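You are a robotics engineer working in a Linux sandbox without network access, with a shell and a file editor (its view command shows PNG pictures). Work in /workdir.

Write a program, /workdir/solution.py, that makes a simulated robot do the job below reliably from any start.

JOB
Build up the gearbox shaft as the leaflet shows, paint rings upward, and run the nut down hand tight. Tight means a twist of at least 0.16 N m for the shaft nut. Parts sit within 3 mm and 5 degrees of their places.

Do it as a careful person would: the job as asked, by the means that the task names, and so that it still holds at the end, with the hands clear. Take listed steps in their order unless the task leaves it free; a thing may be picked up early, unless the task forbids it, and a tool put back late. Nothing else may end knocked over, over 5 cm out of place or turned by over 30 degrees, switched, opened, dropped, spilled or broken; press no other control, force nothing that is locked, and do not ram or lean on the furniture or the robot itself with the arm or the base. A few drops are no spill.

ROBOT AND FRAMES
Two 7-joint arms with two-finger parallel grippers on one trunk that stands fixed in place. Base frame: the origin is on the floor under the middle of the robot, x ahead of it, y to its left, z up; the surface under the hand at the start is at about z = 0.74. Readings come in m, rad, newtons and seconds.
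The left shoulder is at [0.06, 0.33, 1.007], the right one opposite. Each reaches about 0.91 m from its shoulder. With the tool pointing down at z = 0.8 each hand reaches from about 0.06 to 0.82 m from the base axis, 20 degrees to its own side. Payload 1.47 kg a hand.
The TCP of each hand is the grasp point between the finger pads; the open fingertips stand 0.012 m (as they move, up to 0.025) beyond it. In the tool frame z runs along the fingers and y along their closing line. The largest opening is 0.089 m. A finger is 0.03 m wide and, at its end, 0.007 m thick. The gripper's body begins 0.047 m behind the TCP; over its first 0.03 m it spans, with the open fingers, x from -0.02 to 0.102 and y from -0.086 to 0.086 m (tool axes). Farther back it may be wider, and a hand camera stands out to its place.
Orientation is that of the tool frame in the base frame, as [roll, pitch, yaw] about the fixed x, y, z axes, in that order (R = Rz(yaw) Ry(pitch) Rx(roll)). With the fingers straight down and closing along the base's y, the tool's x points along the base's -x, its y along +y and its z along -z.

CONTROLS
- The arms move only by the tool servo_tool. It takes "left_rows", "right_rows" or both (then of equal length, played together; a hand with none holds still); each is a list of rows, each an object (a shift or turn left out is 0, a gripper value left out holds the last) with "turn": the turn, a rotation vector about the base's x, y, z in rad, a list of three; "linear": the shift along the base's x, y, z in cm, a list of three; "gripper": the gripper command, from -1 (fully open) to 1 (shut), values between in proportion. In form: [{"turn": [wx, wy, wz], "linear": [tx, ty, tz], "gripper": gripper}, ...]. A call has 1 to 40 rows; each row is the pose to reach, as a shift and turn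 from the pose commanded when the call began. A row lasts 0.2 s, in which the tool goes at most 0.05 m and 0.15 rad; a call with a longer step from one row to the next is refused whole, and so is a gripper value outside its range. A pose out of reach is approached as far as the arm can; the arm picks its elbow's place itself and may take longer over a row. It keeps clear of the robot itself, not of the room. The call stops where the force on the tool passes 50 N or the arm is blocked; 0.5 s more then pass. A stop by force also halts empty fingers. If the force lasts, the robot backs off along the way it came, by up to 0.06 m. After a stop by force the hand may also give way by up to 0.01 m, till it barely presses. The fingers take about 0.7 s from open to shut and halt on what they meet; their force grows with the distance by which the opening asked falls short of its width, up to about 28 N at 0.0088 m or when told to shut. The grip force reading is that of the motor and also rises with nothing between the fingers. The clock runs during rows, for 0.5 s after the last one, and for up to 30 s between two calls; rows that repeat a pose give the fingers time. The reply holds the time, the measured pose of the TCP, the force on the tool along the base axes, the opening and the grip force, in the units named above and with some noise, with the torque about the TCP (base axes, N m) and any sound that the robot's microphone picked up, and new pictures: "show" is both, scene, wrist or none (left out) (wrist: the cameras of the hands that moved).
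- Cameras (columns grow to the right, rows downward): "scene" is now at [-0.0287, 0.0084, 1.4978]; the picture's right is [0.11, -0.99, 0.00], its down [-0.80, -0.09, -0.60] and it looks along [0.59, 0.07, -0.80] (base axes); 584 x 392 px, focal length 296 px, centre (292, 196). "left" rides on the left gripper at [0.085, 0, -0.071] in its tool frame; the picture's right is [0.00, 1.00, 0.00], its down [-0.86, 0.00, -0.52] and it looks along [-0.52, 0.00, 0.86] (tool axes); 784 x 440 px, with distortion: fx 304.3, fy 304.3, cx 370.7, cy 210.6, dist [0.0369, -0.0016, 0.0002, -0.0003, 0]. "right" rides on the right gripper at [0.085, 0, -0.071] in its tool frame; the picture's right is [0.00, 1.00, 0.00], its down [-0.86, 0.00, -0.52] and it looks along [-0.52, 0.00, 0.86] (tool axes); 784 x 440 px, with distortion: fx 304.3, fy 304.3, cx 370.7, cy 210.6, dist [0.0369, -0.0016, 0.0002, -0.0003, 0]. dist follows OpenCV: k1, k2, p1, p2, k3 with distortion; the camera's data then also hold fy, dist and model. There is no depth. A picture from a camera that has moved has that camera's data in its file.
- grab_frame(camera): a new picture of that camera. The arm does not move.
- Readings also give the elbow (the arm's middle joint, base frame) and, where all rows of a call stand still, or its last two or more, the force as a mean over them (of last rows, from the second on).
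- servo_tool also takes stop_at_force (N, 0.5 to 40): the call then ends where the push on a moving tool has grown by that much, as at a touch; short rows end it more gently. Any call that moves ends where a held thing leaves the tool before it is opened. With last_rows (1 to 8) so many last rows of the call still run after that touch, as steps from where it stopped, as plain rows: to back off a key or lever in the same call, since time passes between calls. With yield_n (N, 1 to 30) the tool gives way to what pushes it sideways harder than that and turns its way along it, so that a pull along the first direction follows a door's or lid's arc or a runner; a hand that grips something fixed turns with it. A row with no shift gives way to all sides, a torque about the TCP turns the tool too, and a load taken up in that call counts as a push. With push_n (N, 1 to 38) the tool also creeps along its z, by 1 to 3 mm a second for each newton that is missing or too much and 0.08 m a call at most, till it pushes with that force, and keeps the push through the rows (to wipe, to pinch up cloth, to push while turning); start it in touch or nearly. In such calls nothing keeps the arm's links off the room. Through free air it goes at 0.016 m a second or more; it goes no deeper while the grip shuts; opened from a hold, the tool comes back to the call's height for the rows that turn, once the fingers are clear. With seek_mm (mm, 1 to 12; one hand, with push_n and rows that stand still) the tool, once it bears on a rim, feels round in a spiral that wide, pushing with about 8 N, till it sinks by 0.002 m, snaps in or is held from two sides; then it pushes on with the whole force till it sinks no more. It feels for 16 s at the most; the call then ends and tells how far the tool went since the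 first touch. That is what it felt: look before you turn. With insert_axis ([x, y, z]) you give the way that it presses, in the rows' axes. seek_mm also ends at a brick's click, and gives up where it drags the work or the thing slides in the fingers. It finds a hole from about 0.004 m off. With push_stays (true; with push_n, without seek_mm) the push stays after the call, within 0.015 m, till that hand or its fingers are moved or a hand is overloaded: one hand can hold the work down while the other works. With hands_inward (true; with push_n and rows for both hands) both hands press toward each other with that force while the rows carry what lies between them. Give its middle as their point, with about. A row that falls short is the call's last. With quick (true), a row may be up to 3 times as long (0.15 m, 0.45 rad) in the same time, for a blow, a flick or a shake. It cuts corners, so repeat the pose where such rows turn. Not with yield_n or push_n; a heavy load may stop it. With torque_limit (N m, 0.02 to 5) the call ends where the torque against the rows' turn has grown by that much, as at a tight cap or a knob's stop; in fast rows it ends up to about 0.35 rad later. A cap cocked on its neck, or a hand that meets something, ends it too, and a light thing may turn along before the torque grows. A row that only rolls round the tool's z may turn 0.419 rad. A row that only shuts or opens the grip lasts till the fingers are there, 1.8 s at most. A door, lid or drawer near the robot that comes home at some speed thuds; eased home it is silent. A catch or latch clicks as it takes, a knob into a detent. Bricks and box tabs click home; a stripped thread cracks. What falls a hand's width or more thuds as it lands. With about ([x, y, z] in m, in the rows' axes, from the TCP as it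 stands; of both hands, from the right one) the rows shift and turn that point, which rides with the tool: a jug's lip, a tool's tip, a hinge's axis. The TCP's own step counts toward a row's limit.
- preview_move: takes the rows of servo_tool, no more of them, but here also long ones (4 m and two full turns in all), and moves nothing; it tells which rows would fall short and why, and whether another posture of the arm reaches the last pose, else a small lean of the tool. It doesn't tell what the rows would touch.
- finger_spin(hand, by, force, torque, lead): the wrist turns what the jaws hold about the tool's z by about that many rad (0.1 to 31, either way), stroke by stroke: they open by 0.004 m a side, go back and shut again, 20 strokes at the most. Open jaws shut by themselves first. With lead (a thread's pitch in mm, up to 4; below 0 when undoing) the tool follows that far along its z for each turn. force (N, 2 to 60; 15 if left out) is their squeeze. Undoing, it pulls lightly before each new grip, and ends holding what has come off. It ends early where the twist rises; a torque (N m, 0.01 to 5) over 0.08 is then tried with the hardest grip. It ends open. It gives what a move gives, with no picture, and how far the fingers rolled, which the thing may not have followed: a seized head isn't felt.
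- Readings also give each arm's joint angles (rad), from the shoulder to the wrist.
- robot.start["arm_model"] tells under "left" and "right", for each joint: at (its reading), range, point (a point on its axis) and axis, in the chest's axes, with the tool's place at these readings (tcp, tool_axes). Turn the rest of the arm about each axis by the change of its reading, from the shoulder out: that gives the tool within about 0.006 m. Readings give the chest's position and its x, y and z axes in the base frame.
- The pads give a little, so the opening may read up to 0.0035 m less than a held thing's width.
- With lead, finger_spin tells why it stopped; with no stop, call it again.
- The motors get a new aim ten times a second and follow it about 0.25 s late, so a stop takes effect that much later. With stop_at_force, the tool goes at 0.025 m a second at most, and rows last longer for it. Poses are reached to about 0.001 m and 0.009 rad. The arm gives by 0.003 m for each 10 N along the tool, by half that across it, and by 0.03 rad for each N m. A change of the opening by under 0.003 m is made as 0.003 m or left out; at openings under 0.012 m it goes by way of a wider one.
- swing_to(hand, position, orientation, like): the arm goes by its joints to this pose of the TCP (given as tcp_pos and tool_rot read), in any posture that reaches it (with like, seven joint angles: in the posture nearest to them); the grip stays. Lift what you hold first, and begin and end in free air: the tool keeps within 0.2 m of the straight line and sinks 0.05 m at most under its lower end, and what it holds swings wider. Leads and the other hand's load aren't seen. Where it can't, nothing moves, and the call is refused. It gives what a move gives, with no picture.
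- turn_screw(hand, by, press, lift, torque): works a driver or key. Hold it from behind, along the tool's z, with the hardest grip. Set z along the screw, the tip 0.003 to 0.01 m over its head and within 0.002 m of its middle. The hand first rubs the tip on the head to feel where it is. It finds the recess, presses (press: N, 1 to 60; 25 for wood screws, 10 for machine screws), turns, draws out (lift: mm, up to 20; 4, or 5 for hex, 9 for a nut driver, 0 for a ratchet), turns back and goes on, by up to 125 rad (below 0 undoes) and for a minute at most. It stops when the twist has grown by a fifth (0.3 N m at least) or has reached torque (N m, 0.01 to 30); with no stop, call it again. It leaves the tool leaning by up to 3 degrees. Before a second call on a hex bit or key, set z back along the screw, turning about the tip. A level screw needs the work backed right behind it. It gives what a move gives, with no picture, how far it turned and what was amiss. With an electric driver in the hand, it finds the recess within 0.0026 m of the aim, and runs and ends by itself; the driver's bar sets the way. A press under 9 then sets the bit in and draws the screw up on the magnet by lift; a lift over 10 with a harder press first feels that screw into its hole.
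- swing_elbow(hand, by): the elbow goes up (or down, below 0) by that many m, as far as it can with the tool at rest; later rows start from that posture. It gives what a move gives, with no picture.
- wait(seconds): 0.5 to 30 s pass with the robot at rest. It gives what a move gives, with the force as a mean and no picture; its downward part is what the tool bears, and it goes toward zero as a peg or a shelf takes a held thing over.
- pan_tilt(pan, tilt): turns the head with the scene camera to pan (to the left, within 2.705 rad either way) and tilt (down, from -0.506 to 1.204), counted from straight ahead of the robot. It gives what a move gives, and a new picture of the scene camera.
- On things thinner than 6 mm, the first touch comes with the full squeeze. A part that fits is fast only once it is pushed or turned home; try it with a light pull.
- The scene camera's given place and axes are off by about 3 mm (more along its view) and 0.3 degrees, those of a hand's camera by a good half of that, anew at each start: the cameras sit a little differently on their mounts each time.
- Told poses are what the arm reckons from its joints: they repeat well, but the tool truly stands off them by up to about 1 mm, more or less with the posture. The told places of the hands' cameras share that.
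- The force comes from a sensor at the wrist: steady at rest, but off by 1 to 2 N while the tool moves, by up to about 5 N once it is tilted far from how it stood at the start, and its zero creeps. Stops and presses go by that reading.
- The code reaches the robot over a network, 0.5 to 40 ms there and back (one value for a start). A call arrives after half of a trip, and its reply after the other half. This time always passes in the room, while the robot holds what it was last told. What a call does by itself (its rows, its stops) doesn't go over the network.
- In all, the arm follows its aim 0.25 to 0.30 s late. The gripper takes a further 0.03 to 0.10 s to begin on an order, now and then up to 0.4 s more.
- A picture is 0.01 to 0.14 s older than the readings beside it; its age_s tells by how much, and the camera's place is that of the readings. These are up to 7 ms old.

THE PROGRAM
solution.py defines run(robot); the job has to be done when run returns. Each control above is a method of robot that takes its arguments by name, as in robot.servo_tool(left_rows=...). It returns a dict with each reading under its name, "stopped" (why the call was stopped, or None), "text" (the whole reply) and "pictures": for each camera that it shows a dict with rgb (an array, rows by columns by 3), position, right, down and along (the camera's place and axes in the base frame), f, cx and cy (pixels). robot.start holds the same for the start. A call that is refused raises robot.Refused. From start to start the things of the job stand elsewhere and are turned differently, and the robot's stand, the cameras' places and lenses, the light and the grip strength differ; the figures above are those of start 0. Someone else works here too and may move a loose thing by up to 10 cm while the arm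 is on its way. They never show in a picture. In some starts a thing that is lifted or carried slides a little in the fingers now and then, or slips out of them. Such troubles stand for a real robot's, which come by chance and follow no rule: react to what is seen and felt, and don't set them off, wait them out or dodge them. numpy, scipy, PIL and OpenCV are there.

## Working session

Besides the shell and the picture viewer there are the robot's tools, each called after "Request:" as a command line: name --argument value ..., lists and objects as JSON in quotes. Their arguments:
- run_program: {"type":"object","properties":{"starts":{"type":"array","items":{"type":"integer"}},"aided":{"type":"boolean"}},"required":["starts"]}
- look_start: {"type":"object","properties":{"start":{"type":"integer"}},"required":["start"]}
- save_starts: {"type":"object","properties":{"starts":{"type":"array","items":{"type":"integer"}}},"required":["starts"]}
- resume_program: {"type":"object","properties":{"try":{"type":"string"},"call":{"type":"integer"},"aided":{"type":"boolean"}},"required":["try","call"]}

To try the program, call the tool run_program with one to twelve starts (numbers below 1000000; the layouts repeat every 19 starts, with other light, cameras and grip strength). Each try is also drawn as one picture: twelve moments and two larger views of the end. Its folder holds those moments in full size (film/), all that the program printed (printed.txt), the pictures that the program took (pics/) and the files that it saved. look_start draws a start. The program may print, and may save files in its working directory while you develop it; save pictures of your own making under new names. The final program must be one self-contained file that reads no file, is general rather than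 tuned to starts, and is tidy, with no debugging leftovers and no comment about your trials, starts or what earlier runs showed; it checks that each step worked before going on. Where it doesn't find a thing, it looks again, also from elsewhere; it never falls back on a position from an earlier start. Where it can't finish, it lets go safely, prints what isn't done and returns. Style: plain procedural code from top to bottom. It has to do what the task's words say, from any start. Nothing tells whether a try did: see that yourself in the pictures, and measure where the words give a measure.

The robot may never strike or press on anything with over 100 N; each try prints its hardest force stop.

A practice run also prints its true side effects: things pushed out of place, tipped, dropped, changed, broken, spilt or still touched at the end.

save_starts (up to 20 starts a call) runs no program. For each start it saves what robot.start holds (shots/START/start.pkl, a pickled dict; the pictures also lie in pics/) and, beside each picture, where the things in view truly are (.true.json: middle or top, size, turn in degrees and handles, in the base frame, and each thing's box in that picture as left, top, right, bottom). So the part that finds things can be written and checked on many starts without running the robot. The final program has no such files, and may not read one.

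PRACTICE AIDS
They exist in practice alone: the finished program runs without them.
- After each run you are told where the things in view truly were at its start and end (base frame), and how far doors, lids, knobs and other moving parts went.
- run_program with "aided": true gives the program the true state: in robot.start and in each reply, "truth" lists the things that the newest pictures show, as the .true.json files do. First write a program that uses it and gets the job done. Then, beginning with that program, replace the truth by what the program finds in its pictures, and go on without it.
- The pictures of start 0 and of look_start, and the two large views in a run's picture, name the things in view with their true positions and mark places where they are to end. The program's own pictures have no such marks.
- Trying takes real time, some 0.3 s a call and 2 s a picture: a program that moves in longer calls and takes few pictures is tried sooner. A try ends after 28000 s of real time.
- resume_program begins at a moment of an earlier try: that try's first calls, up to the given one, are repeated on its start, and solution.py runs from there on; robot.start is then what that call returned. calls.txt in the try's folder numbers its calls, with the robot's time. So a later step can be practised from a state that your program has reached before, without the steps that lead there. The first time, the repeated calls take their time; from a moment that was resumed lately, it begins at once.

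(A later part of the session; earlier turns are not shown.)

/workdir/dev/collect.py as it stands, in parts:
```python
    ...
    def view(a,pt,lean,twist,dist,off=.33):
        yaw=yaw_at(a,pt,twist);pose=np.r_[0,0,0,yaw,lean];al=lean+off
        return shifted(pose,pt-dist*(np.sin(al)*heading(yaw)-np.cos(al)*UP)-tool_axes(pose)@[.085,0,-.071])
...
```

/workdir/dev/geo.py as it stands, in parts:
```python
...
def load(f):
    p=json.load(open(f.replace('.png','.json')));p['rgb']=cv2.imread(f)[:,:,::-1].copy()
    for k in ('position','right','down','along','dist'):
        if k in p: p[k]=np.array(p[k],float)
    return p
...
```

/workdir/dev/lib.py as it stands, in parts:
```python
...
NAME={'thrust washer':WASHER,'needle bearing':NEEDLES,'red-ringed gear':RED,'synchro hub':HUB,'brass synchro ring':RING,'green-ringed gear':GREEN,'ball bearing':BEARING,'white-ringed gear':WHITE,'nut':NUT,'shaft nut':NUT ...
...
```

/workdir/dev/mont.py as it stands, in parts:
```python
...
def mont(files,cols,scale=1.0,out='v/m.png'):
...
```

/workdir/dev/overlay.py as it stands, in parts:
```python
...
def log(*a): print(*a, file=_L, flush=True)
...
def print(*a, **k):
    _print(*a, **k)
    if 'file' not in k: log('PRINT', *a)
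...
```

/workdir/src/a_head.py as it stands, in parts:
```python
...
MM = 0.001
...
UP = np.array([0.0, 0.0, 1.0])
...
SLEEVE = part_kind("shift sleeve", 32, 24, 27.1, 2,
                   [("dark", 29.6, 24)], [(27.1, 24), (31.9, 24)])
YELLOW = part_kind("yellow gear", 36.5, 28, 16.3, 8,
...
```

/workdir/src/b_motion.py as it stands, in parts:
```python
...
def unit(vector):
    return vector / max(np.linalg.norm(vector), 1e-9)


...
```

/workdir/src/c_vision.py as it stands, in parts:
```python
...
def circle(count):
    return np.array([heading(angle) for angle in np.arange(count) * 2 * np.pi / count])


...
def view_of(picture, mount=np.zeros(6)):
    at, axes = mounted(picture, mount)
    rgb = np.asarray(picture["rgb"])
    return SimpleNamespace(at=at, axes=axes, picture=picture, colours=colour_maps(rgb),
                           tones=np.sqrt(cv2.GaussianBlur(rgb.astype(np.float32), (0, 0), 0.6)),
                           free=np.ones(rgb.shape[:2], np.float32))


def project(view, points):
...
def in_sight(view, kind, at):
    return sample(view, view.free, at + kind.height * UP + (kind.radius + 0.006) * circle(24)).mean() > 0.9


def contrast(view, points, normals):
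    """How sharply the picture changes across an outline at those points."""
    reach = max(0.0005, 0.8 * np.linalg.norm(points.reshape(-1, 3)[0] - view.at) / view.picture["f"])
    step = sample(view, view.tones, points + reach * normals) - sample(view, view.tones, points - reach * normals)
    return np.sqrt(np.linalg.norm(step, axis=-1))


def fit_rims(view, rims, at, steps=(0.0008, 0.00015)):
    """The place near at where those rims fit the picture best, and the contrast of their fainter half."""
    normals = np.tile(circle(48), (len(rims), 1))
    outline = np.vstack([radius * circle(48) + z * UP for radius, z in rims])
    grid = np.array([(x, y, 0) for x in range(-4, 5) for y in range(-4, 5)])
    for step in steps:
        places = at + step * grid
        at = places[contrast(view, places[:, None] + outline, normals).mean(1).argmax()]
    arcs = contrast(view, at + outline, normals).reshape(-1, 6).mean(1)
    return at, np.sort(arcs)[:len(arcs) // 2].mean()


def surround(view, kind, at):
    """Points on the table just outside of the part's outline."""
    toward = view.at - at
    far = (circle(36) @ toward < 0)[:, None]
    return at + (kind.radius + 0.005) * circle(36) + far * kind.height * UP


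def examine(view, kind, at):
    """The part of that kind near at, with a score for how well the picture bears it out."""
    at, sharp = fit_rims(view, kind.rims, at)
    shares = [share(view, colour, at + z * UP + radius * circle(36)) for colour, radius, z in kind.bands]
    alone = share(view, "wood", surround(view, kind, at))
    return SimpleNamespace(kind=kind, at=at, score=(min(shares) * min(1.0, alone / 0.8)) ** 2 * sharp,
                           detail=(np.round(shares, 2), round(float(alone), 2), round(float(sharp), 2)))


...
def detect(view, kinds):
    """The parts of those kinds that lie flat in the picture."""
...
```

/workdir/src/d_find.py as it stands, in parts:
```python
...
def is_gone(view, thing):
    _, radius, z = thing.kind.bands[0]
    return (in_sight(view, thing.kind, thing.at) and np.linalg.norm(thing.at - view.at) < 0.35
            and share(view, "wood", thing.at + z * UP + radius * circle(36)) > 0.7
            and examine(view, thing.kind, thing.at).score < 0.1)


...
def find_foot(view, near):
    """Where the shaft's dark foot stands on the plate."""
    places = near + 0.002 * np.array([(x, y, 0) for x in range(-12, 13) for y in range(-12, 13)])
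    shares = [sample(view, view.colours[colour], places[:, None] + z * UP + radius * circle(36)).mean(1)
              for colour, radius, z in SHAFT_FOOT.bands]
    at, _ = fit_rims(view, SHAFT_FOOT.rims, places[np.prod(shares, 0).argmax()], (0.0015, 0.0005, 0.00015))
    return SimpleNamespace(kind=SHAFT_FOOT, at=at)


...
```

```bash
cd /workdir && grep -H "SLIP\|TOUCH" runs/016_*/log.txt | cut -c1-150; for s in 4 7 16 17; do echo == $s; grep "STEP\|PRESS\|spin" runs/016_start$s/log.txt | grep -B1 "PRESS\|spin" | grep -v "^--" | sed 's/ e \[.*F \[/ F [/; s/stopped: the twist at the wrist//' | cut -c1-130; done
```

```text
runs/016_start2/log.txt:SLIP needle bearing [  9.78 147.63  60.21] 156.2 ng left the tool; the commanded pose is now the measured one
runs/016_start4/log.txt:SLIP shaft nut [-78.43 471.7  324.17] 1005.8 ng left the tool; the commanded pose is now the measured one
== 4
STEP thrust washer 46.0 t 60.9 real 65 call 50
   PRESS 45.4 t 124.0 F [-0.1, 0.0, 0.5] w 0.0288 STOP 
STEP synchro ring 90.0 t 434.2 real 427 call 234
   PRESS 87.6 t 490.3 F [-0.5, 0.3, 0.3] w 0.0492 STOP 
STEP ball bearing 176.0 t 823.5 real 803 call 446
   PRESS 201.3 t 867.3 F [-0.4, -0.1, 1.2] w 0.0331 STOP 
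   PRESS 178.5 t 874.5 F [0.8, 0.8, 15.7] w 0.0336  
   PRESS 174.7 t 877.0 F [1.1, 1.2, 23.6] w 0.0341  
STEP white gear 190.0 t 882.2 real 871 call 478
   PRESS 189.4 t 929.9 F [-0.6, -0.1, 2.0] w 0.0235 STOP 
STEP shaft nut 213.0 t 969.9 real 974 call 531
   spin 218.7 t 1093.5 F [-0.3, 0.3, 0.8] w 0.0413  ['fingers rolled: 18.326', 'strokes: 7']
   spin 215.6 t 1154.4 F [-0.3, 0.4, 1.0] w 0.0413  ['fingers rolled: 15.708', 'strokes: 6']
   spin 215.0 t 1187.0 F [-0.4, -0.1, 1.0] w 0.0413 STOP ['fingers rolled: 3.351', 'strokes: 4', ' rose to the torque asked for']
   spin 215.1 t 1198.6 F [-0.7, 0.0, 1.0] w 0.0413 STOP ['fingers rolled: 0.0', 'strokes: 2', ' rose to the torque asked for']
   PRESS 214.6 t 1203.4 F [-0.4, 0.0, 1.8] w 0.0192 STOP 
   PRESS 214.4 t 1205.7 F [-4.1, 3.2, 12.3] w 0.0197  
== 7
STEP thrust washer 46.0 t 68.5 real 71 call 56
   PRESS 45.5 t 132.1 F [0.3, -0.5, 1.7] w 0.0284 STOP 
STEP red gear 50.0 t 211.0 real 201 call 123
   PRESS 49.2 t 299.4 F [1.1, -1.2, 1.5] w 0.036 STOP 
STEP synchro ring 90.0 t 511.6 real 460 call 252
   PRESS 89.5 t 582.8 F [-0.4, -0.6, 2.4] w 0.0473 STOP 
STEP ball bearing 176.0 t 900.6 real 844 call 458
   PRESS 200.7 t 942.8 F [0.5, -0.7, 1.6] w 0.0332 STOP 
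   PRESS 182.6 t 949.7 F [0.7, -0.7, 16.0] w 0.0332  
   PRESS 174.9 t 953.1 F [2.8, -1.5, 21.6] w 0.0332  
STEP shaft nut 213.0 t 1038.9 real 1005 call 540
   spin 217.8 t 1137.3 F [0.1, -0.1, 0.3] w 0.0411  ['fingers rolled: 18.326', 'strokes: 7']
   spin 214.8 t 1199.2 F [0.5, -0.5, 0.3] w 0.0411  ['fingers rolled: 16.057', 'strokes: 6']
   spin 214.4 t 1231.8 F [0.3, -0.5, 0.1] w 0.0411 STOP ['fingers rolled: 3.176', 'strokes: 4', ' rose to the torque asked for']
   spin 214.2 t 1243.5 F [0.2, -0.4, 0.0] w 0.0411 STOP ['fingers rolled: 0.017', 'strokes: 2', ' rose to the torque asked for']
   PRESS 214.2 t 1248.3 F [0.1, -0.4, 0.9] w 0.0192 STOP 
   PRESS 214.1 t 1250.6 F [-2.6, 1.5, 9.1] w 0.0196  
== 16
STEP thrust washer 46.0 t 70.1 real 69 call 56
   PRESS 45.7 t 137.8 F [-0.7, 0.5, 0.9] w 0.0285 STOP 
STEP synchro ring 90.0 t 465.7 real 436 call 259
   PRESS 89.3 t 526.8 F [-0.8, 0.5, 1.3] w 0.0474 STOP 
STEP ball bearing 176.0 t 867.6 real 830 call 511
   PRESS 202.8 t 916.9 F [-0.6, 0.8, 0.5] w 0.0326 STOP 
   PRESS 184.6 t 924.3 F [-3.1, 2.5, 25.1] w 0.0314  
   PRESS 175.3 t 928.1 F [-1.6, -0.4, 32.9] w 0.0311  
STEP shaft nut 213.0 t 1015.6 real 1003 call 595
   spin 218.7 t 1142.4 F [0.4, 0.5, -0.4] w 0.0411  ['fingers rolled: 19.024', 'strokes: 7']
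   spin 215.8 t 1201.7 F [0.5, 0.4, -0.4] w 0.0411  ['fingers rolled: 15.359', 'strokes: 6']
   spin 215.0 t 1234.3 F [0.5, 0.3, -0.5] w 0.0411 STOP ['fingers rolled: 3.176', 'strokes: 4', ' rose to the torque asked for']
   spin 214.9 t 1245.9 F [0.4, 0.4, -0.5] w 0.0411 STOP ['fingers rolled: 0.0', 'strokes: 2', ' rose to the torque asked for']
   PRESS 214.6 t 1250.6 F [0.3, 0.5, 0.3] w 0.0192 STOP 
   PRESS 214.5 t 1253.0 F [-4.7, 2.5, 12.2] w 0.0192  
== 17
STEP thrust washer 46.0 t 72.3 real 73 call 59
   PRESS 46.3 t 136.5 F [-0.2, -0.1, 0.8] w 0.0281 STOP 
STEP synchro ring 90.0 t 452.3 real 434 call 247
   PRESS 88.3 t 515.1 F [0.0, -0.1, 1.2] w 0.0476 STOP 
STEP ball bearing 176.0 t 870.6 real 827 call 457
   PRESS 202.2 t 922.8 F [0.8, 0.4, 0.0] w 0.0328 STOP 
   PRESS 186.4 t 930.2 F [0.9, 2.0, 20.0] w 0.0296  
   PRESS 174.6 t 934.4 F [-0.4, 2.2, 26.0] w 0.0289  
STEP shaft nut 213.0 t 1024.1 real 1008 call 543
   spin 219.6 t 1135.2 F [-0.7, 0.5, -0.8] w 0.0413  ['fingers rolled: 18.675', 'strokes: 7']
   spin 217.4 t 1194.5 F [-0.9, 0.1, -0.8] w 0.0413  ['fingers rolled: 15.533', 'strokes: 6']
   spin 216.6 t 1227.1 F [-0.9, 0.2, -0.6] w 0.0413 STOP ['fingers rolled: 3.194', 'strokes: 4', ' rose to the torque asked for']
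   spin 216.7 t 1238.4 F [-0.7, 0.2, -0.7] w 0.0413 STOP ['fingers rolled: 0.017', 'strokes: 2', ' rose to the torque asked for']
   PRESS 214.3 t 1243.3 F [-1.0, -0.2, -0.3] w 0.0191 STOP 
   PRESS 214.2 t 1245.6 F [-3.5, -1.5, 7.9] w 0.0191  
```

```bash
cd /workdir && cat dev/lib.py dev/mont.py; ls runs/016_start10/pics | tail -8; ls runs/016_start2/pics | tail -8; ls runs/016_start8/pics | tail -6; cat $(ls runs/016_start10/pics/*.json | tail -2 | head -1) | head -c 900
```

```text
import sys,pickle,time,glob
sys.path.insert(0,'/workdir/dev')
from mont import mont
for f in sorted(glob.glob('/workdir/src/*.py')): exec(compile(open(f).read(),f,'exec'))
np.set_printoptions(precision=2,suppress=True,linewidth=200)
NAME={'thrust washer':WASHER,'needle bearing':NEEDLES,'red-ringed gear':RED,'synchro hub':HUB,'brass synchro ring':RING,'green-ringed gear':GREEN,'ball bearing':BEARING,'white-ringed gear':WHITE,'nut':NUT,'shaft nut':NUT,'shift sleeve':SLEEVE,'yellow-ringed gear':YELLOW,'spacer tube':SPACER,'blue-ringed gear':BLUE,'dark lock washer':LOCK}
def mkview(p,mount=np.zeros(6)):
    v=view_of(p,mount);b=hand_balls(p['width']);b[:,:3]=p['tcp']+b[:,:3]@p['axes'].T;hide(v,b);return v
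import cv2,numpy as np,sys
def mont(files,cols,scale=1.0,out='v/m.png'):
    ims=[cv2.imread(f) if isinstance(f,str) else f for f in files]
    ims=[cv2.resize(i,None,fx=scale,fy=scale,interpolation=cv2.INTER_AREA if scale<1 else cv2.INTER_CUBIC) for i in ims]
    h=max(i.shape[0] for i in ims);w=max(i.shape[1] for i in ims)
    rows=(len(ims)+cols-1)//cols
    M=np.zeros((rows*h,cols*w,3),np.uint8)
    for k,i in enumerate(ims):
        M[k//cols*h:k//cols*h+i.shape[0],k%cols*w:k%cols*w+i.shape[1]]=i
    cv2.imwrite(out,M)
if __name__=='__main__':
    mont(sys.argv[4:],int(sys.argv[2]),float(sys.argv[3]),sys.argv[1])
306_right.json
306_right.png
309_right.json
309_right.png
312_right.json
312_right.png
315_right.json
315_right.png
200_left.json
200_left.png
203_left.json
203_left.png
206_left.json
206_left.png
209_left.json
209_left.png
251_right.json
251_right.png
254_right.json
254_right.png
257_right.json
257_right.png
{"position": [0.5519, -0.1749, 0.9031], "right": [0.2414, 0.9704, 0.0048], "down": [0.8302, -0.2091, 0.5167], "along": [0.5025, -0.1207, -0.8562], "f": 304.3, "cx": 370.7, "cy": 210.6, "fy": 304.3, "dist": [0.0369, -0.0016, 0.0002, -0.0003, 0], "model": "radial", "age_s": 0.04}
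```

```bash
cd /workdir && ls runs/016_start10/pics | grep png | tail -30 | tr '\n' ' '; python3 dev/mont.py v/m.png 2 1.0 runs/016_start10/pics/312_right.png runs/016_start10/pics/315_right.png runs/016_start2/pics/209_left.png runs/016_start8/pics/257_right.png; tail -12 runs/016_start2/calls.txt
```

```text
161_left.png 174_left.png 184_right.png 187_right.png 195_right.png 208_right.png 223_left.png 226_left.png 234_left.png 246_left.png 255_right.png 258_right.png 261_right.png 265_right.png 268_right.png 271_right.png 274_right.png 277_right.png 280_right.png 284_right.png 287_right.png 290_right.png 293_right.png 296_right.png 299_right.png 303_right.png 306_right.png 309_right.png 312_right.png 315_right.png 169 276.7 s grab_frame
170 277.4 s preview_move
171 278.3 s servo_tool
172 278.3 s grab_frame
173 278.9 s preview_move
174 279.9 s servo_tool
175 279.9 s grab_frame
176 280.4 s preview_move
177 281.4 s servo_tool
178 281.4 s grab_frame
179 282.0 s preview_move
180 287.7 s servo_tool
```

View /workdir/v/m.png

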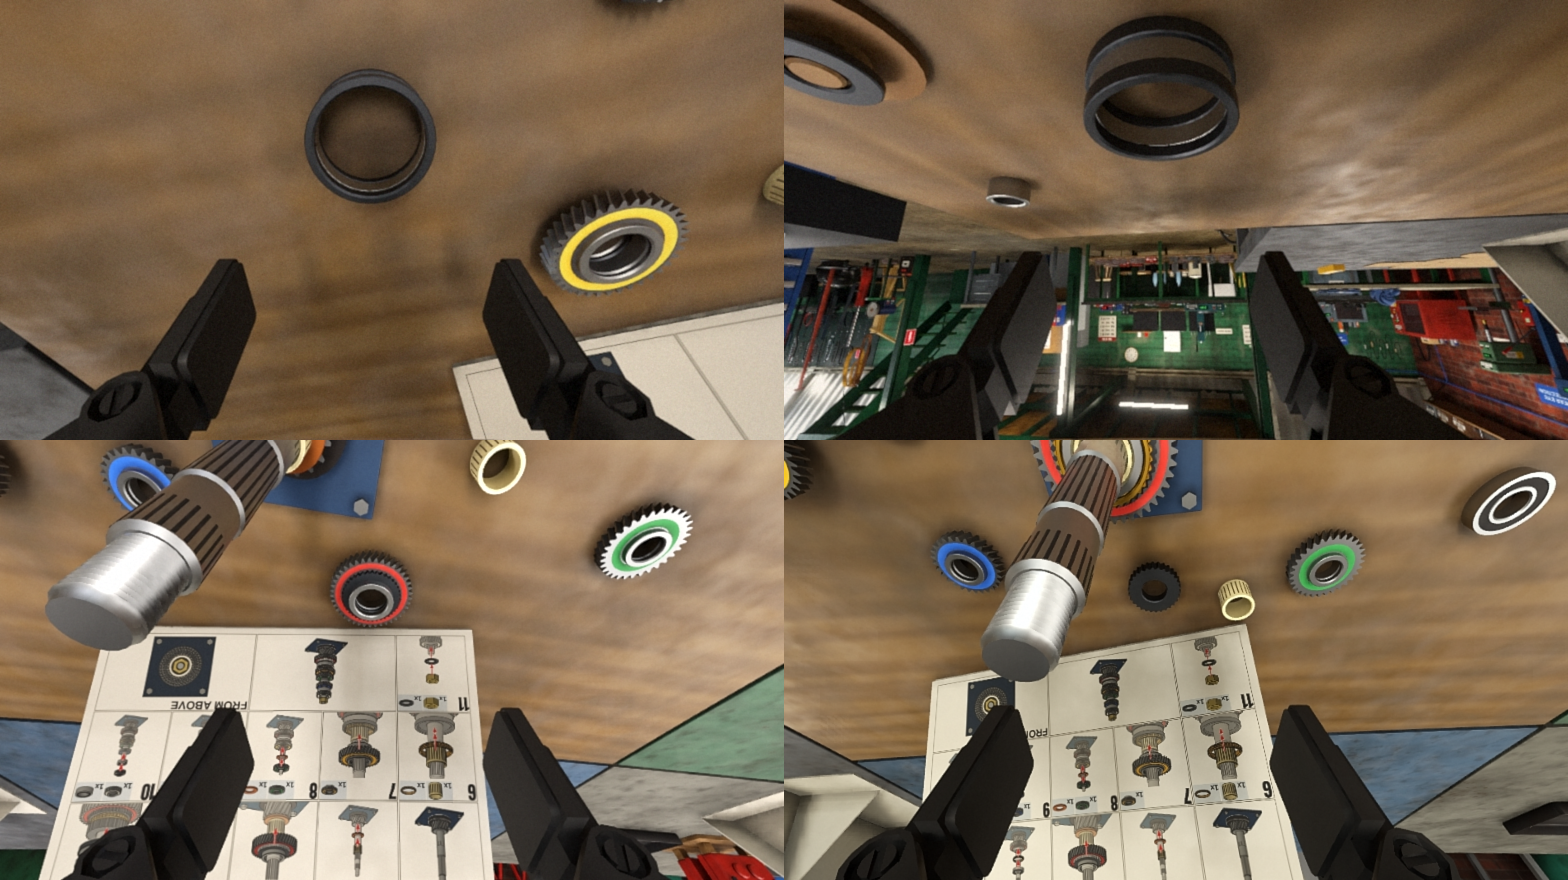

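```bash
cd /workdir && grep -h mounts runs/016_start10/log.txt runs/016_start16/log.txt; cat >> dev/lib.py <<'EOF'
import json,re
def mounts_of(run):
    l=[l for l in open(run+'/log.txt') if 'mounts' in l][0]
    v=[np.array(x.split(),float)*MM for x in re.findall(r'\[([^\]]*)\]',l)]
    return {'left':v[1],'right':v[2]}
def loadview(f,mount=None):
    p=json.load(open(f[:-4]+'.json'));p={k:(np.array(v) if isinstance(v,list) else v) for k,v in p.items()};p['rgb']=cv2.imread(f)[:,:,::-1].copy()
    if mount is None: mount=mounts_of(f.split('/pics/')[0]).get(f[:-4].split('_')[-1],np.zeros(6))
    return view_of(p,mount)
def crop(view,at,rims,others=(),half=80,z=4,gain=1.0):
    c=project(view,at+np.array(rims)[:,1].mean()*UP).round().astype(int)
    im=cv2.copyMakeBorder(view.picture['rgb'][:,:,::-1],300,300,300,300,cv2.BORDER_CONSTANT)[c[1]+300-half:c[1]+300+half,c[0]+300-half:c[0]+300+half]
    im=cv2.resize((im*gain).clip(0,255).astype(np.uint8),None,fx=z,fy=z,interpolation=cv2.INTER_CUBIC)
    for a,col in zip([at,*others],[(0,0,255),(0,255,0),(255,0,0)]):
        for r,h in rims:
            for p in (project(view,a+h*UP+r*circle(48))-c+half+.5)*z-.5: cv2.circle(im,tuple(p.round().astype(int).tolist()),1,col,-1)
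    return im
EOF
cat > dev/t.py <<'EOF'
exec(open('/workdir/dev/lib.py').read())
ims=[]
for run,true in (('runs/016_start10',[.606,-.188,.74]),('runs/016_start16',[.575,-.236,.74])):
    true=np.array(true);n=0
    for f in sorted(glob.glob(run+'/pics/*right.png')):
        p=json.load(open(f[:-4]+'.json'))
        if np.linalg.norm(p['position']-true)>.2: continue
        v=loadview(f)
        d=[t for t in detect(v,[SLEEVE]) if np.linalg.norm(t.at-true)<.02]
        e=examine(v,SLEEVE,true)
        print(f,[( (t.at-true)[:2]/MM,round(t.score,2),t.detail) for t in d],'| from truth',(e.at-true)[:2]/MM,round(e.score,2),e.detail)
        n+=1
        if n<=2: ims.append(crop(v,d[0].at if d else e.at,SLEEVE.rims,[e.at],half=90,gain=2))
        if n>5: break
mont(ims,2,1.0)
EOF
python3 dev/t.py
```

```text
shaft [586.81 100.32 740.  ] mounts [-1.99  0.09 -1.34 -5.28  2.15  0.52] [ 0.67  0.29  0.88 -8.61 -2.65  2.63] things 16 t 72.2
shaft [536.64 151.28 740.  ] mounts [ 0.88  0.87  1.42 -2.66  2.37 -2.46] [ 1.98  1.03 -2.66 -1.6  -3.33  2.78] things 17 t 70.1
runs/016_start10/pics/069_right.png [] | from truth [-3.8 -3.8] 0.0 (array([0.], dtype=float32), 0.0, 0.0)
runs/016_start10/pics/184_right.png [(array([ 0.74, -0.11]), np.float32(1.17), (array([0.99], dtype=float32), 1.0, 1.18))] | from truth [ 0.8  -0.15] 1.18 (array([1.], dtype=float32), 1.0, 1.2)
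runs/016_start10/pics/187_right.png [] | from truth [ 2.7 -0.3] 0.11 (array([0.99], dtype=float32), 0.99, 0.11)
runs/016_start10/pics/255_right.png [(array([-4.43,  0.26]), np.float32(1.11), (array([1.], dtype=float32), 1.0, 1.11))] | from truth [-3.8  0.5] 0.86 (array([1.], dtype=float32), 1.0, 0.86)
runs/016_start10/pics/258_right.png [] | from truth [0.3 3.8] 0.2 (array([0.6], dtype=float32), 1.0, 0.56)
runs/016_start10/pics/261_right.png [(array([-5.42,  1.99]), np.float32(1.06), (array([1.], dtype=float32), 1.0, 1.07))] | from truth [-2.9 -2.4] 0.09 (array([0.36], dtype=float32), 0.94, 0.68)
runs/016_start16/pics/258_right.png [(array([0.13, 0.76]), np.float32(1.01), (array([1.], dtype=float32), 1.0, 1.02))] | from truth [-1.6  1.3] 1.01 (array([1.], dtype=float32), 1.0, 1.01)
runs/016_start16/pics/262_right.png [(array([-3.39,  2.34]), np.float32(0.89), (array([0.93], dtype=float32), 0.98, 1.03))] | from truth [-3.35  2.25] 0.86 (array([0.93], dtype=float32), 0.99, 1.0)
runs/016_start16/pics/265_right.png [(array([-0.04,  0.81]), np.float32(1.06), (array([1.], dtype=float32), 1.0, 1.07))] | from truth [0.   0.95] 1.06 (array([1.], dtype=float32), 1.0, 1.06)
runs/016_start16/pics/268_right.png [(array([-2.97,  2.4 ]), np.float32(0.99), (array([0.95], dtype=float32), 1.0, 1.09))] | from truth [-3.05  2.4 ] 1.02 (array([0.96], dtype=float32), 1.0, 1.1)
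runs/016_start16/pics/271_right.png [(array([-1.47,  1.45]), np.float32(1.03), (array([1.], dtype=float32), 1.0, 1.03))] | from truth [-1.45  1.45] 1.03 (array([1.], dtype=float32), 1.0, 1.03)
runs/016_start16/pics/274_right.png [(array([-3.11,  1.85]), np.float32(0.94), (array([0.96], dtype=float32), 1.0, 1.02))] | from truth [-3.05  1.9 ] 0.93 (array([0.95], dtype=float32), 1.0, 1.02)
```

View /workdir/v/m.png

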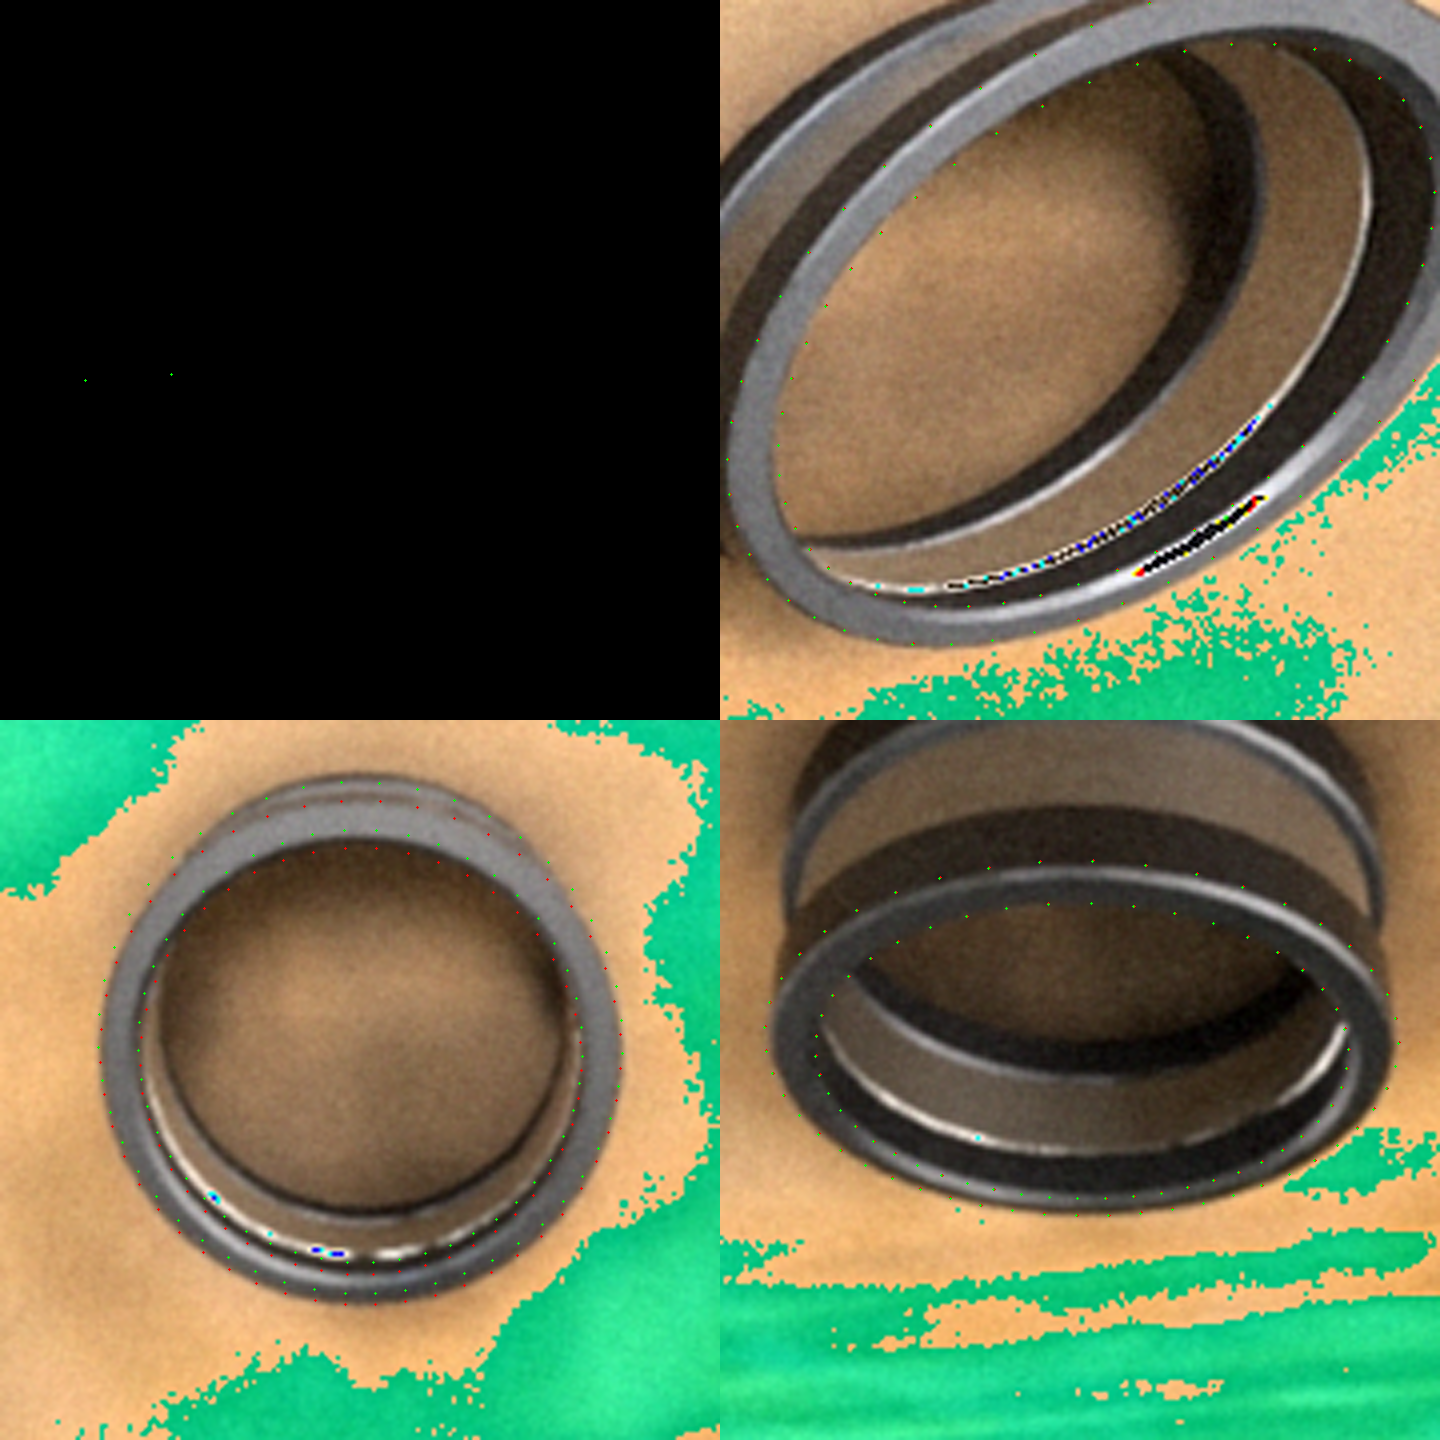

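```bash
cd /workdir && ls runs/016_start10 | head -30; ls runs/016_start10/pics | head -8; ls runs/016_start10/pics | grep -c true; python3 -c "
import json,glob
print(glob.glob('shots/10/pics/*'))
print(open(glob.glob('shots/10/pics/*scene.true.json')[0]).read()[:700])"; cat dev/tdet.py
```

```text
calls.txt
film
film.png
job122.pkl
job149.pkl
job185.pkl
job214.pkl
job59.pkl
job90.pkl
log.txt
pics
printed.txt
solution.py
000_left.json
000_left.png
000_right.json
000_right.png
000_scene.json
000_scene.png
004_scene.json
004_scene.png
0
['shots/10/pics/000_scene.png', 'shots/10/pics/000_left.json', 'shots/10/pics/000_left.png', 'shots/10/pics/000_scene.json', 'shots/10/pics/000_scene.true.json', 'shots/10/pics/000_right.true.json', 'shots/10/pics/000_right.png', 'shots/10/pics/000_left.true.json', 'shots/10/pics/000_right.json']
{"time_s": 0.0, "things": [{"name": "thrust washer", "centre": [0.417, 0.26, 0.754], "size": [0.048, 0.048, 0.004], "yaw": -88.0, "tilt": 0, "foot_top_z": [0.752, 0.756], "box": [237, 222, 250, 233]}, {"name": "needle bearing", "centre": [0.695, 0.044, 0.754], "size": [0.032, 0.032, 0.028], "yaw": -92.0, "tilt": 0, "foot_top_z": [0.74, 0.768], "box": [306, 176, 313, 185]}, {"name": "red-ringed gear", "centre": [0.638, 0.482, 0.754], "size": [0.083, 0.083, 0.028], "yaw": -20.0, "tilt": 0, "foot_top_z": [0.74, 0.768], "box": [199, 171, 219, 187]}, {"name": "brass synchro ring", "centre": [0.57, -0.3, 0.744], "size": [0.054, 0.054, 0.008], "yaw": -74.0, "tilt": 0, "foot_top_z": [0.74, 0.748], "
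exec(open('dev/lib.py').read())
from collections import defaultdict
S=defaultdict(list);t0=time.time();n=0;bad=[]
def crop(p,v,at,txt):
    im=cv2.getRectSubPix(p['rgb'][:,:,::-1].copy(),(150,130),tuple(map(float,project(v,at))));cv2.putText(im,txt,(0,12),0,.42,(0,255,255));return im
for s in (1,2,3,4,5,7,8,10,12,14,15,17):
    D=pickle.load(open(f'runs/009_start{s}/data.pkl','rb'))
    for k,p in enumerate(D['survey']+[p for t,p in D['look']]):
        v=mkview(p);sh,lf=D['rough'];hide(v,np.array([(*sh[:2],TABLE+h,.018) for h in np.arange(0,.24,.01)]+[(*sh,.04)]+[(lf[0]*y+lf[1]+.6*h+.01,y,TABLE+h,.02) for y in np.arange(lf[2]+.02,lf[3]-.01,.025) for h in np.arange(.03,.28,.02)]));det=detect(v,KINDS);n+=1;used=set()
        for t in D['truth']:
            K=NAME[t['name']];at=np.r_[t['centre'][:2],t['foot_top_z'][0]]
            m=[d for d in det if d.kind is K and np.linalg.norm(d.at-at)<.009]
            used|={id(d) for d in m}
            d=at-v.at
            if m: S[K.name].append(m[0].score)
            elif in_sight(v,K,at) and np.hypot(*d[:2])<1.0*abs(d[2]):
                e=examine(v,K,at);bad.append(crop(p,v,at,f'{s}.{k} miss {K.name[:9]}'));print(s,k,'miss',K.name,round(e.score,2),e.detail)
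        for d in det:
            if id(d) not in used:
                if d.kind is NUT: S['nut'].append(d.score)
                else: print(s,k,'false',d.kind.name,d.at,round(d.score,2),d.detail);bad.append(crop(p,v,d.at,f'{s}.{k} F {d.kind.name[:11]}'))
print((time.time()-t0)/n)
for k,v in S.items(): print(k,len(v),np.percentile(v,[0,5,25,50,100]))
mont(bad[:70],10,1,'v/m.png')
```

```bash
cd /workdir && cat > dev/mkclose.py <<'EOF'
exec(open('/workdir/dev/lib.py').read())
D=[]
for run in sys.argv[1:]:
    s=int(run.split('start')[1])%19
    T={}
    for f in glob.glob(f'shots/{s}/pics/*.true.json'):
        for t in json.load(open(f))['things']:
            if t['name'] in NAME: T[tuple(t['centre'])]=t
    for f in sorted(glob.glob(run+'/pics/*t.png')):
        p=json.load(open(f[:-4]+'.json'));v=None
        for t in T.values():
            at=np.r_[t['centre'][:2],t['foot_top_z'][0]];d=at-p['position'];K=NAME[t['name']]
            if np.linalg.norm(d)<.21 and abs(unit(d)@p['right'])<.1 and unit(d)@p['along']>.8:
                v=v or loadview(f)
                if is_gone(v,SimpleNamespace(kind=K,at=at)) or not in_sight(v,K,at): continue
                c=project(v,at).round().astype(int);x0=max(c[0]-170,0)
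                q=dict(v.picture,rgb=v.picture['rgb'][:300,x0:x0+340].copy(),cx=v.picture['cx']-x0)
                D.append((f,t['name'],at,q,mounts_of(run)[f[:-4].split('_')[-1]]))
pickle.dump(D,open('v/close.pkl','wb'));print(len(D))
EOF
python3 dev/mkclose.py runs/016_start* runs/010_start1
cat > dev/tclose.py <<'EOF'
exec(open('/workdir/dev/lib.py').read())
from collections import defaultdict
S=defaultdict(list);rng=np.random.default_rng(0)
for f,name,at,q,m in pickle.load(open('v/close.pkl','rb')):
    if sys.argv[1:] and sys.argv[1] not in name: continue
    v=view_of(q,m);K=NAME[name]
    E=[examine(v,K,at+np.r_[rng.uniform(-2,2,2),0]*MM) for _ in range(6)]
    P=np.array([(e.at-at)[:2]/MM for e in E]);kind='hover' if v.axes[2,2]>-.5 else 'close'
    S[name,kind].append((np.linalg.norm(P,axis=1).max(),np.ptp(P,axis=0).max(),min(e.score for e in E)))
    if sys.argv[1:]: print(f,kind,P.mean(0),np.array(S[name,kind][-1]))
for k in sorted(S):
    a=np.array(S[k]);print(k,len(a),'err',np.sort(a[:,0])[-3:],'spread',np.sort(a[:,1])[-3:],'score',np.sort(a[:,2])[:3])
EOF
python3 dev/tclose.py
```

```text
281
('ball bearing', 'close') 10 err [0.67 0.68 0.97] spread [0.13 0.14 0.14] score [1.79 1.87 1.89]
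('ball bearing', 'hover') 10 err [1.51 1.6  1.73] spread [0.13 0.17 0.19] score [0.72 1.15 1.16]
('blue-ringed gear', 'close') 5 err [0.75 0.78 2.42] spread [0.13 0.13 0.14] score [1.38 1.46 1.49]
('blue-ringed gear', 'hover') 5 err [1.15 1.63 4.43] spread [0.12 0.12 2.49] score [0.49 0.52 0.59]
('brass synchro ring', 'close') 26 err [1.73 1.75 1.9 ] spread [0.54 0.59 2.16] score [0.31 0.81 1.01]
('brass synchro ring', 'hover') 19 err [2.33 2.65 3.63] spread [0.26 0.35 1.25] score [0.52 0.72 0.87]
('dark lock washer', 'close') 5 err [0.34 1.19 2.07] spread [0.13 0.13 0.14] score [1.22 1.54 1.54]
('dark lock washer', 'hover') 4 err [0.7  0.78 3.75] spread [0.13 0.15 1.51] score [0.26 1.3  1.64]
('green-ringed gear', 'close') 5 err [0.89 1.04 1.23] spread [0.12 0.13 0.13] score [1.25 1.26 1.35]
('green-ringed gear', 'hover') 5 err [1.82 1.89 2.63] spread [0.1  0.11 0.15] score [0.48 0.49 0.5 ]
('needle bearing', 'close') 15 err [1.22 1.39 1.57] spread [0.14 0.14 0.16] score [2.01 2.03 2.07]
('needle bearing', 'hover') 15 err [1.52 2.12 3.01] spread [0.13 0.14 0.75] score [0.96 1.04 1.21]
('red-ringed gear', 'close') 13 err [0.92 1.1  4.24] spread [0.15 0.15 7.2 ] score [0.   0.77 1.61]
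('red-ringed gear', 'hover') 9 err [1.54 1.81 2.08] spread [0.13 0.14 0.18] score [0.34 0.44 0.45]
('shift sleeve', 'close') 13 err [2.33 4.48 5.88] spread [1.91 4.75 5.07] score [0.07 0.07 0.97]
('shift sleeve', 'hover') 20 err [5.62 5.63 5.7 ] spread [4.19 4.8  5.01] score [0.04 0.05 0.05]
('spacer tube', 'close') 24 err [0.91 0.92 0.97] spread [0.15 0.15 0.15] score [1.45 1.48 1.49]
('spacer tube', 'hover') 10 err [1.26 1.93 2.3 ] spread [0.13 0.14 0.15] score [0.9  0.99 1.  ]
('synchro hub', 'close') 7 err [1.35 1.42 1.47] spread [0.12 0.13 0.16] score [0.91 0.97 1.  ]
('synchro hub', 'hover') 7 err [1.82 1.97 2.07] spread [0.14 0.15 0.15] score [0.86 0.99 1.07]
('thrust washer', 'close') 14 err [1.26 1.35 1.4 ] spread [0.14 0.16 0.22] score [1.06 1.06 1.06]
('thrust washer', 'hover') 14 err [1.26 2.1  2.47] spread [0.15 0.15 0.17] score [0.9  0.96 0.97]
('white-ringed gear', 'close') 10 err [0.76 0.84 1.1 ] spread [0.14 0.15 0.18] score [1.24 1.4  1.58]
('white-ringed gear', 'hover') 6 err [1.53 2.12 2.3 ] spread [0.16 0.28 0.34] score [0.38 0.56 0.72]
('yellow-ringed gear', 'close') 4 err [1.38 1.4  1.95] spread [0.13 0.16 0.16] score [1.39 1.54 1.56]
('yellow-ringed gear', 'hover') 6 err [2.39 2.44 2.63] spread [0.25 0.25 1.36] score [0.25 0.36 0.38]
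```

```bash
cd /workdir && python3 - <<'EOF'
s=open('src/c_vision.py').read()
old=s[s.index('def fit_rims'):s.index('def surround')]
new='''def fit_rims(view, kind, at, steps=(0.0008, 0.00015)):
    """The place near at where the part's rims fit the picture best, and the contrast of their fainter half."""
    near = circle(48) @ (view.at - at) > 0
    normals, outline = [], []
    for radius, z in kind.rims:
        shown = circle(48)[(z > 0) | (near == (radius > kind.bore + MM))]
        normals += list(shown)
        outline += list(radius * shown + z * UP)
    normals, outline = np.array(normals), np.array(outline)
    grid = np.array([(x, y, 0) for x in range(-4, 5) for y in range(-4, 5)])
    for step in steps:
        places = at + step * grid
        at = places[contrast(view, places[:, None] + outline, normals).mean(1).argmax()]
    arcs = contrast(view, at + outline, normals).reshape(-1, 6).mean(1)
    return at, np.sort(arcs)[:len(arcs) // 2].mean()


'''
s=s.replace(old,new).replace('fit_rims(view, kind.rims, at)','fit_rims(view, kind, at)')
open('src/c_vision.py','w').write(s)
s=open('src/d_find.py').read().replace('SHAFT_FOOT.rims,','SHAFT_FOOT,');open('src/d_find.py','w').write(s)
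s=open('src/a_head.py').read().replace('[(27.1, 24), (31.9, 24)]','[(27.1, 24), (31.9, 24), (27.1, 0), (31.9, 0)]');open('src/a_head.py','w').write(s)
EOF
python3 dev/tclose.py sleeve | cut -c6-150
```

```text
016_start10/pics/255_right.png close [-2.56  0.09] [4.24 4.99 0.08]
016_start10/pics/258_right.png hover [-1.07  2.76] [3.82 1.95 0.06]
016_start10/pics/265_right.png hover [-1.16  2.86] [5.43 3.28 0.08]
016_start10/pics/271_right.png hover [-0.72  3.36] [4.15 1.97 0.08]
016_start10/pics/277_right.png hover [-1.11  2.8 ] [3.89 2.18 0.07]
016_start10/pics/284_right.png hover [-0.55  3.7 ] [5.52 3.29 0.09]
016_start10/pics/290_right.png hover [0.16 4.31] [5.65 2.13 0.24]
016_start10/pics/296_right.png hover [0.09 4.28] [4.36 0.13 0.23]
016_start10/pics/299_right.png close [-2.7   1.54] [5.47 8.36 0.02]
016_start10/pics/303_right.png hover [-1.22  2.6 ] [3.85 2.4  0.06]
016_start10/pics/309_right.png hover [-1.    3.23] [4.05 2.45 0.06]
016_start10/pics/315_right.png hover [-0.78  3.36] [4.04 2.23 0.07]
016_start16/pics/258_right.png close [0.18 0.72] [0.82 0.13 0.87]
016_start16/pics/262_right.png hover [-2.4   1.92] [3.94 1.67 0.29]
016_start16/pics/265_right.png close [0.19 0.9 ] [1.   0.14 0.91]
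016_start16/pics/268_right.png hover [-2.36  2.06] [3.68 1.49 0.33]
016_start16/pics/271_right.png close [0.34 0.7 ] [0.85 0.14 0.94]
016_start16/pics/274_right.png hover [-2.75  1.74] [3.61 1.7  0.29]
016_start17/pics/056_right.png hover [-0.74  0.23] [0.81 0.11 0.77]
016_start17/pics/059_right.png close [-0.52  0.1 ] [0.58 0.11 0.97]
016_start17/pics/063_right.png close [-0.77 -0.39] [0.89 0.14 1.03]
016_start17/pics/066_right.png close [-0.98  0.05] [1.07 0.18 0.9 ]
016_start17/pics/070_right.png hover [-0.89 -0.05] [0.97 0.17 0.9 ]
016_start17/pics/259_right.png close [-0.28  0.28] [0.44 0.13 0.98]
016_start17/pics/262_right.png hover [-0.85  0.52] [1.04 0.11 0.89]
016_start4/pics/247_right.png close [0.96 0.49] [1.15 0.11 0.91]
016_start4/pics/250_right.png hover [-0.06  0.77] [0.86 0.14 0.84]
016_start5/pics/255_right.png close [-0.36  0.21] [0.46 0.14 0.94]
016_start5/pics/258_right.png hover [-1.47  1.46] [2.14 0.16 0.87]
016_start7/pics/268_right.png close [ 0.82 -0.28] [0.92 0.12 1.01]
016_start7/pics/271_right.png hover [-0.41  0.08] [0.48 0.14 0.85]
010_start1/pics/313_right.png close [ 0.55 -0.63] [0.9  0.13 0.9 ]
010_start1/pics/316_right.png hover [-0.73 -0.5 ] [0.95 0.14 0.88]
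ft sleeve', 'close') 13 err [1.15 4.24 5.47] spread [0.18 4.99 8.36] score [0.02 0.08 0.87]
ft sleeve', 'hover') 20 err [5.43 5.52 5.65] spread [2.45 3.28 3.29] score [0.06 0.06 0.06]
```

```bash
cd /workdir && cat > dev/t.py <<'EOF'
exec(open('/workdir/dev/lib.py').read())
ims=[]
true=np.array([.606,-.188,.74])
for n in (255,258,261,299,312,315):
    v=loadview(f'runs/016_start10/pics/{n}_right.png')
    d=[t for t in detect(v,[SLEEVE]) if np.linalg.norm(t.at-true)<.02]
    print(n,v.at,v.picture['age_s'],[( (t.at-true)[:2]/MM,round(t.score,2),t.detail) for t in d])
    ims.append(crop(v,d[0].at if d else true,SLEEVE.rims[:2],[true],half=90,z=3,gain=2.0))
mont(ims[:3],3,1.0)
EOF
python3 dev/t.py; grep "hover\|felt\|spy over\|survey" runs/016_start10/log.txt | head -20
```

```text
255 [ 0.56 -0.17  0.9 ] 0.044 [(array([-4.28,  0.26]), np.float32(0.85), (array([1.], dtype=float32), 1.0, 0.85))]
258 [ 0.62 -0.08  0.83] 0.036 []
261 [ 0.55 -0.17  0.9 ] 0.033 [(array([-5.27,  1.99]), np.float32(0.82), (array([1.], dtype=float32), 1.0, 0.82))]
299 [ 0.55 -0.17  0.9 ] 0.017 [(array([-5.49,  1.79]), np.float32(0.82), (array([1.], dtype=float32), 1.0, 0.83))]
312 [ 0.55 -0.17  0.9 ] 0.04 [(array([-5.5 ,  1.86]), np.float32(0.82), (array([1.], dtype=float32), 1.0, 0.82))]
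315 [ 0.62 -0.07  0.83] 0.02 []
survey err [ 0.11 -0.4 ] [1.13 0.49] 15 15
hover left [ 0.36 -0.2   0.78  0.73  0.75] [-0.65 -0.5 ] 1.19
   spy over off [ 0.97  0.73 -0.77] tilt 0 [243. 248.]
  felt shaft left [-4.28 -1.15]
hover left [0.43 0.19 0.78 0.68 0.75] [-0.45 -0.5 ] 1.83
   spy over off [ 0.4   0.66 -0.32] tilt 1 [243. 272.]
  felt shaft left [2.27 0.77]
hover left [0.6  0.25 0.76 0.62 0.75] [0.   0.15] 0.67
   spy over off [-0.09 -0.17  0.4 ] tilt 0 [243. 271.]
  felt shaft left [1.03 0.32]
hover right [ 0.51 -0.06  0.77  0.76  0.75] [0.8 0. ] 1.26
   spy over off [ 0.34  0.55 -0.74] tilt 0 [242. 251.]
  felt shaft right [-0.03 -0.82]
hover left [0.73 0.14 0.77 0.73 0.75] [ 0.  -0.5] 1.15
   spy over off [ 1.18  0.89 -1.32] tilt 0 [242. 255.]
  felt shaft left [-0.26 -0.21]
hover right [ 0.56 -0.26  0.77  2.01  0.75] [0.45 3.8 ] 0.13
hover right [ 0.56 -0.26  0.77  2.01  0.75] [1.8 3.8] 0.33
hover right [ 0.56 -0.26  0.77  2.01  0.75] [1.75 3.8 ] 0.3
hover right [ 0.56 -0.26  0.77  2.01  0.75] [1.15 3.8 ] 0.33
```

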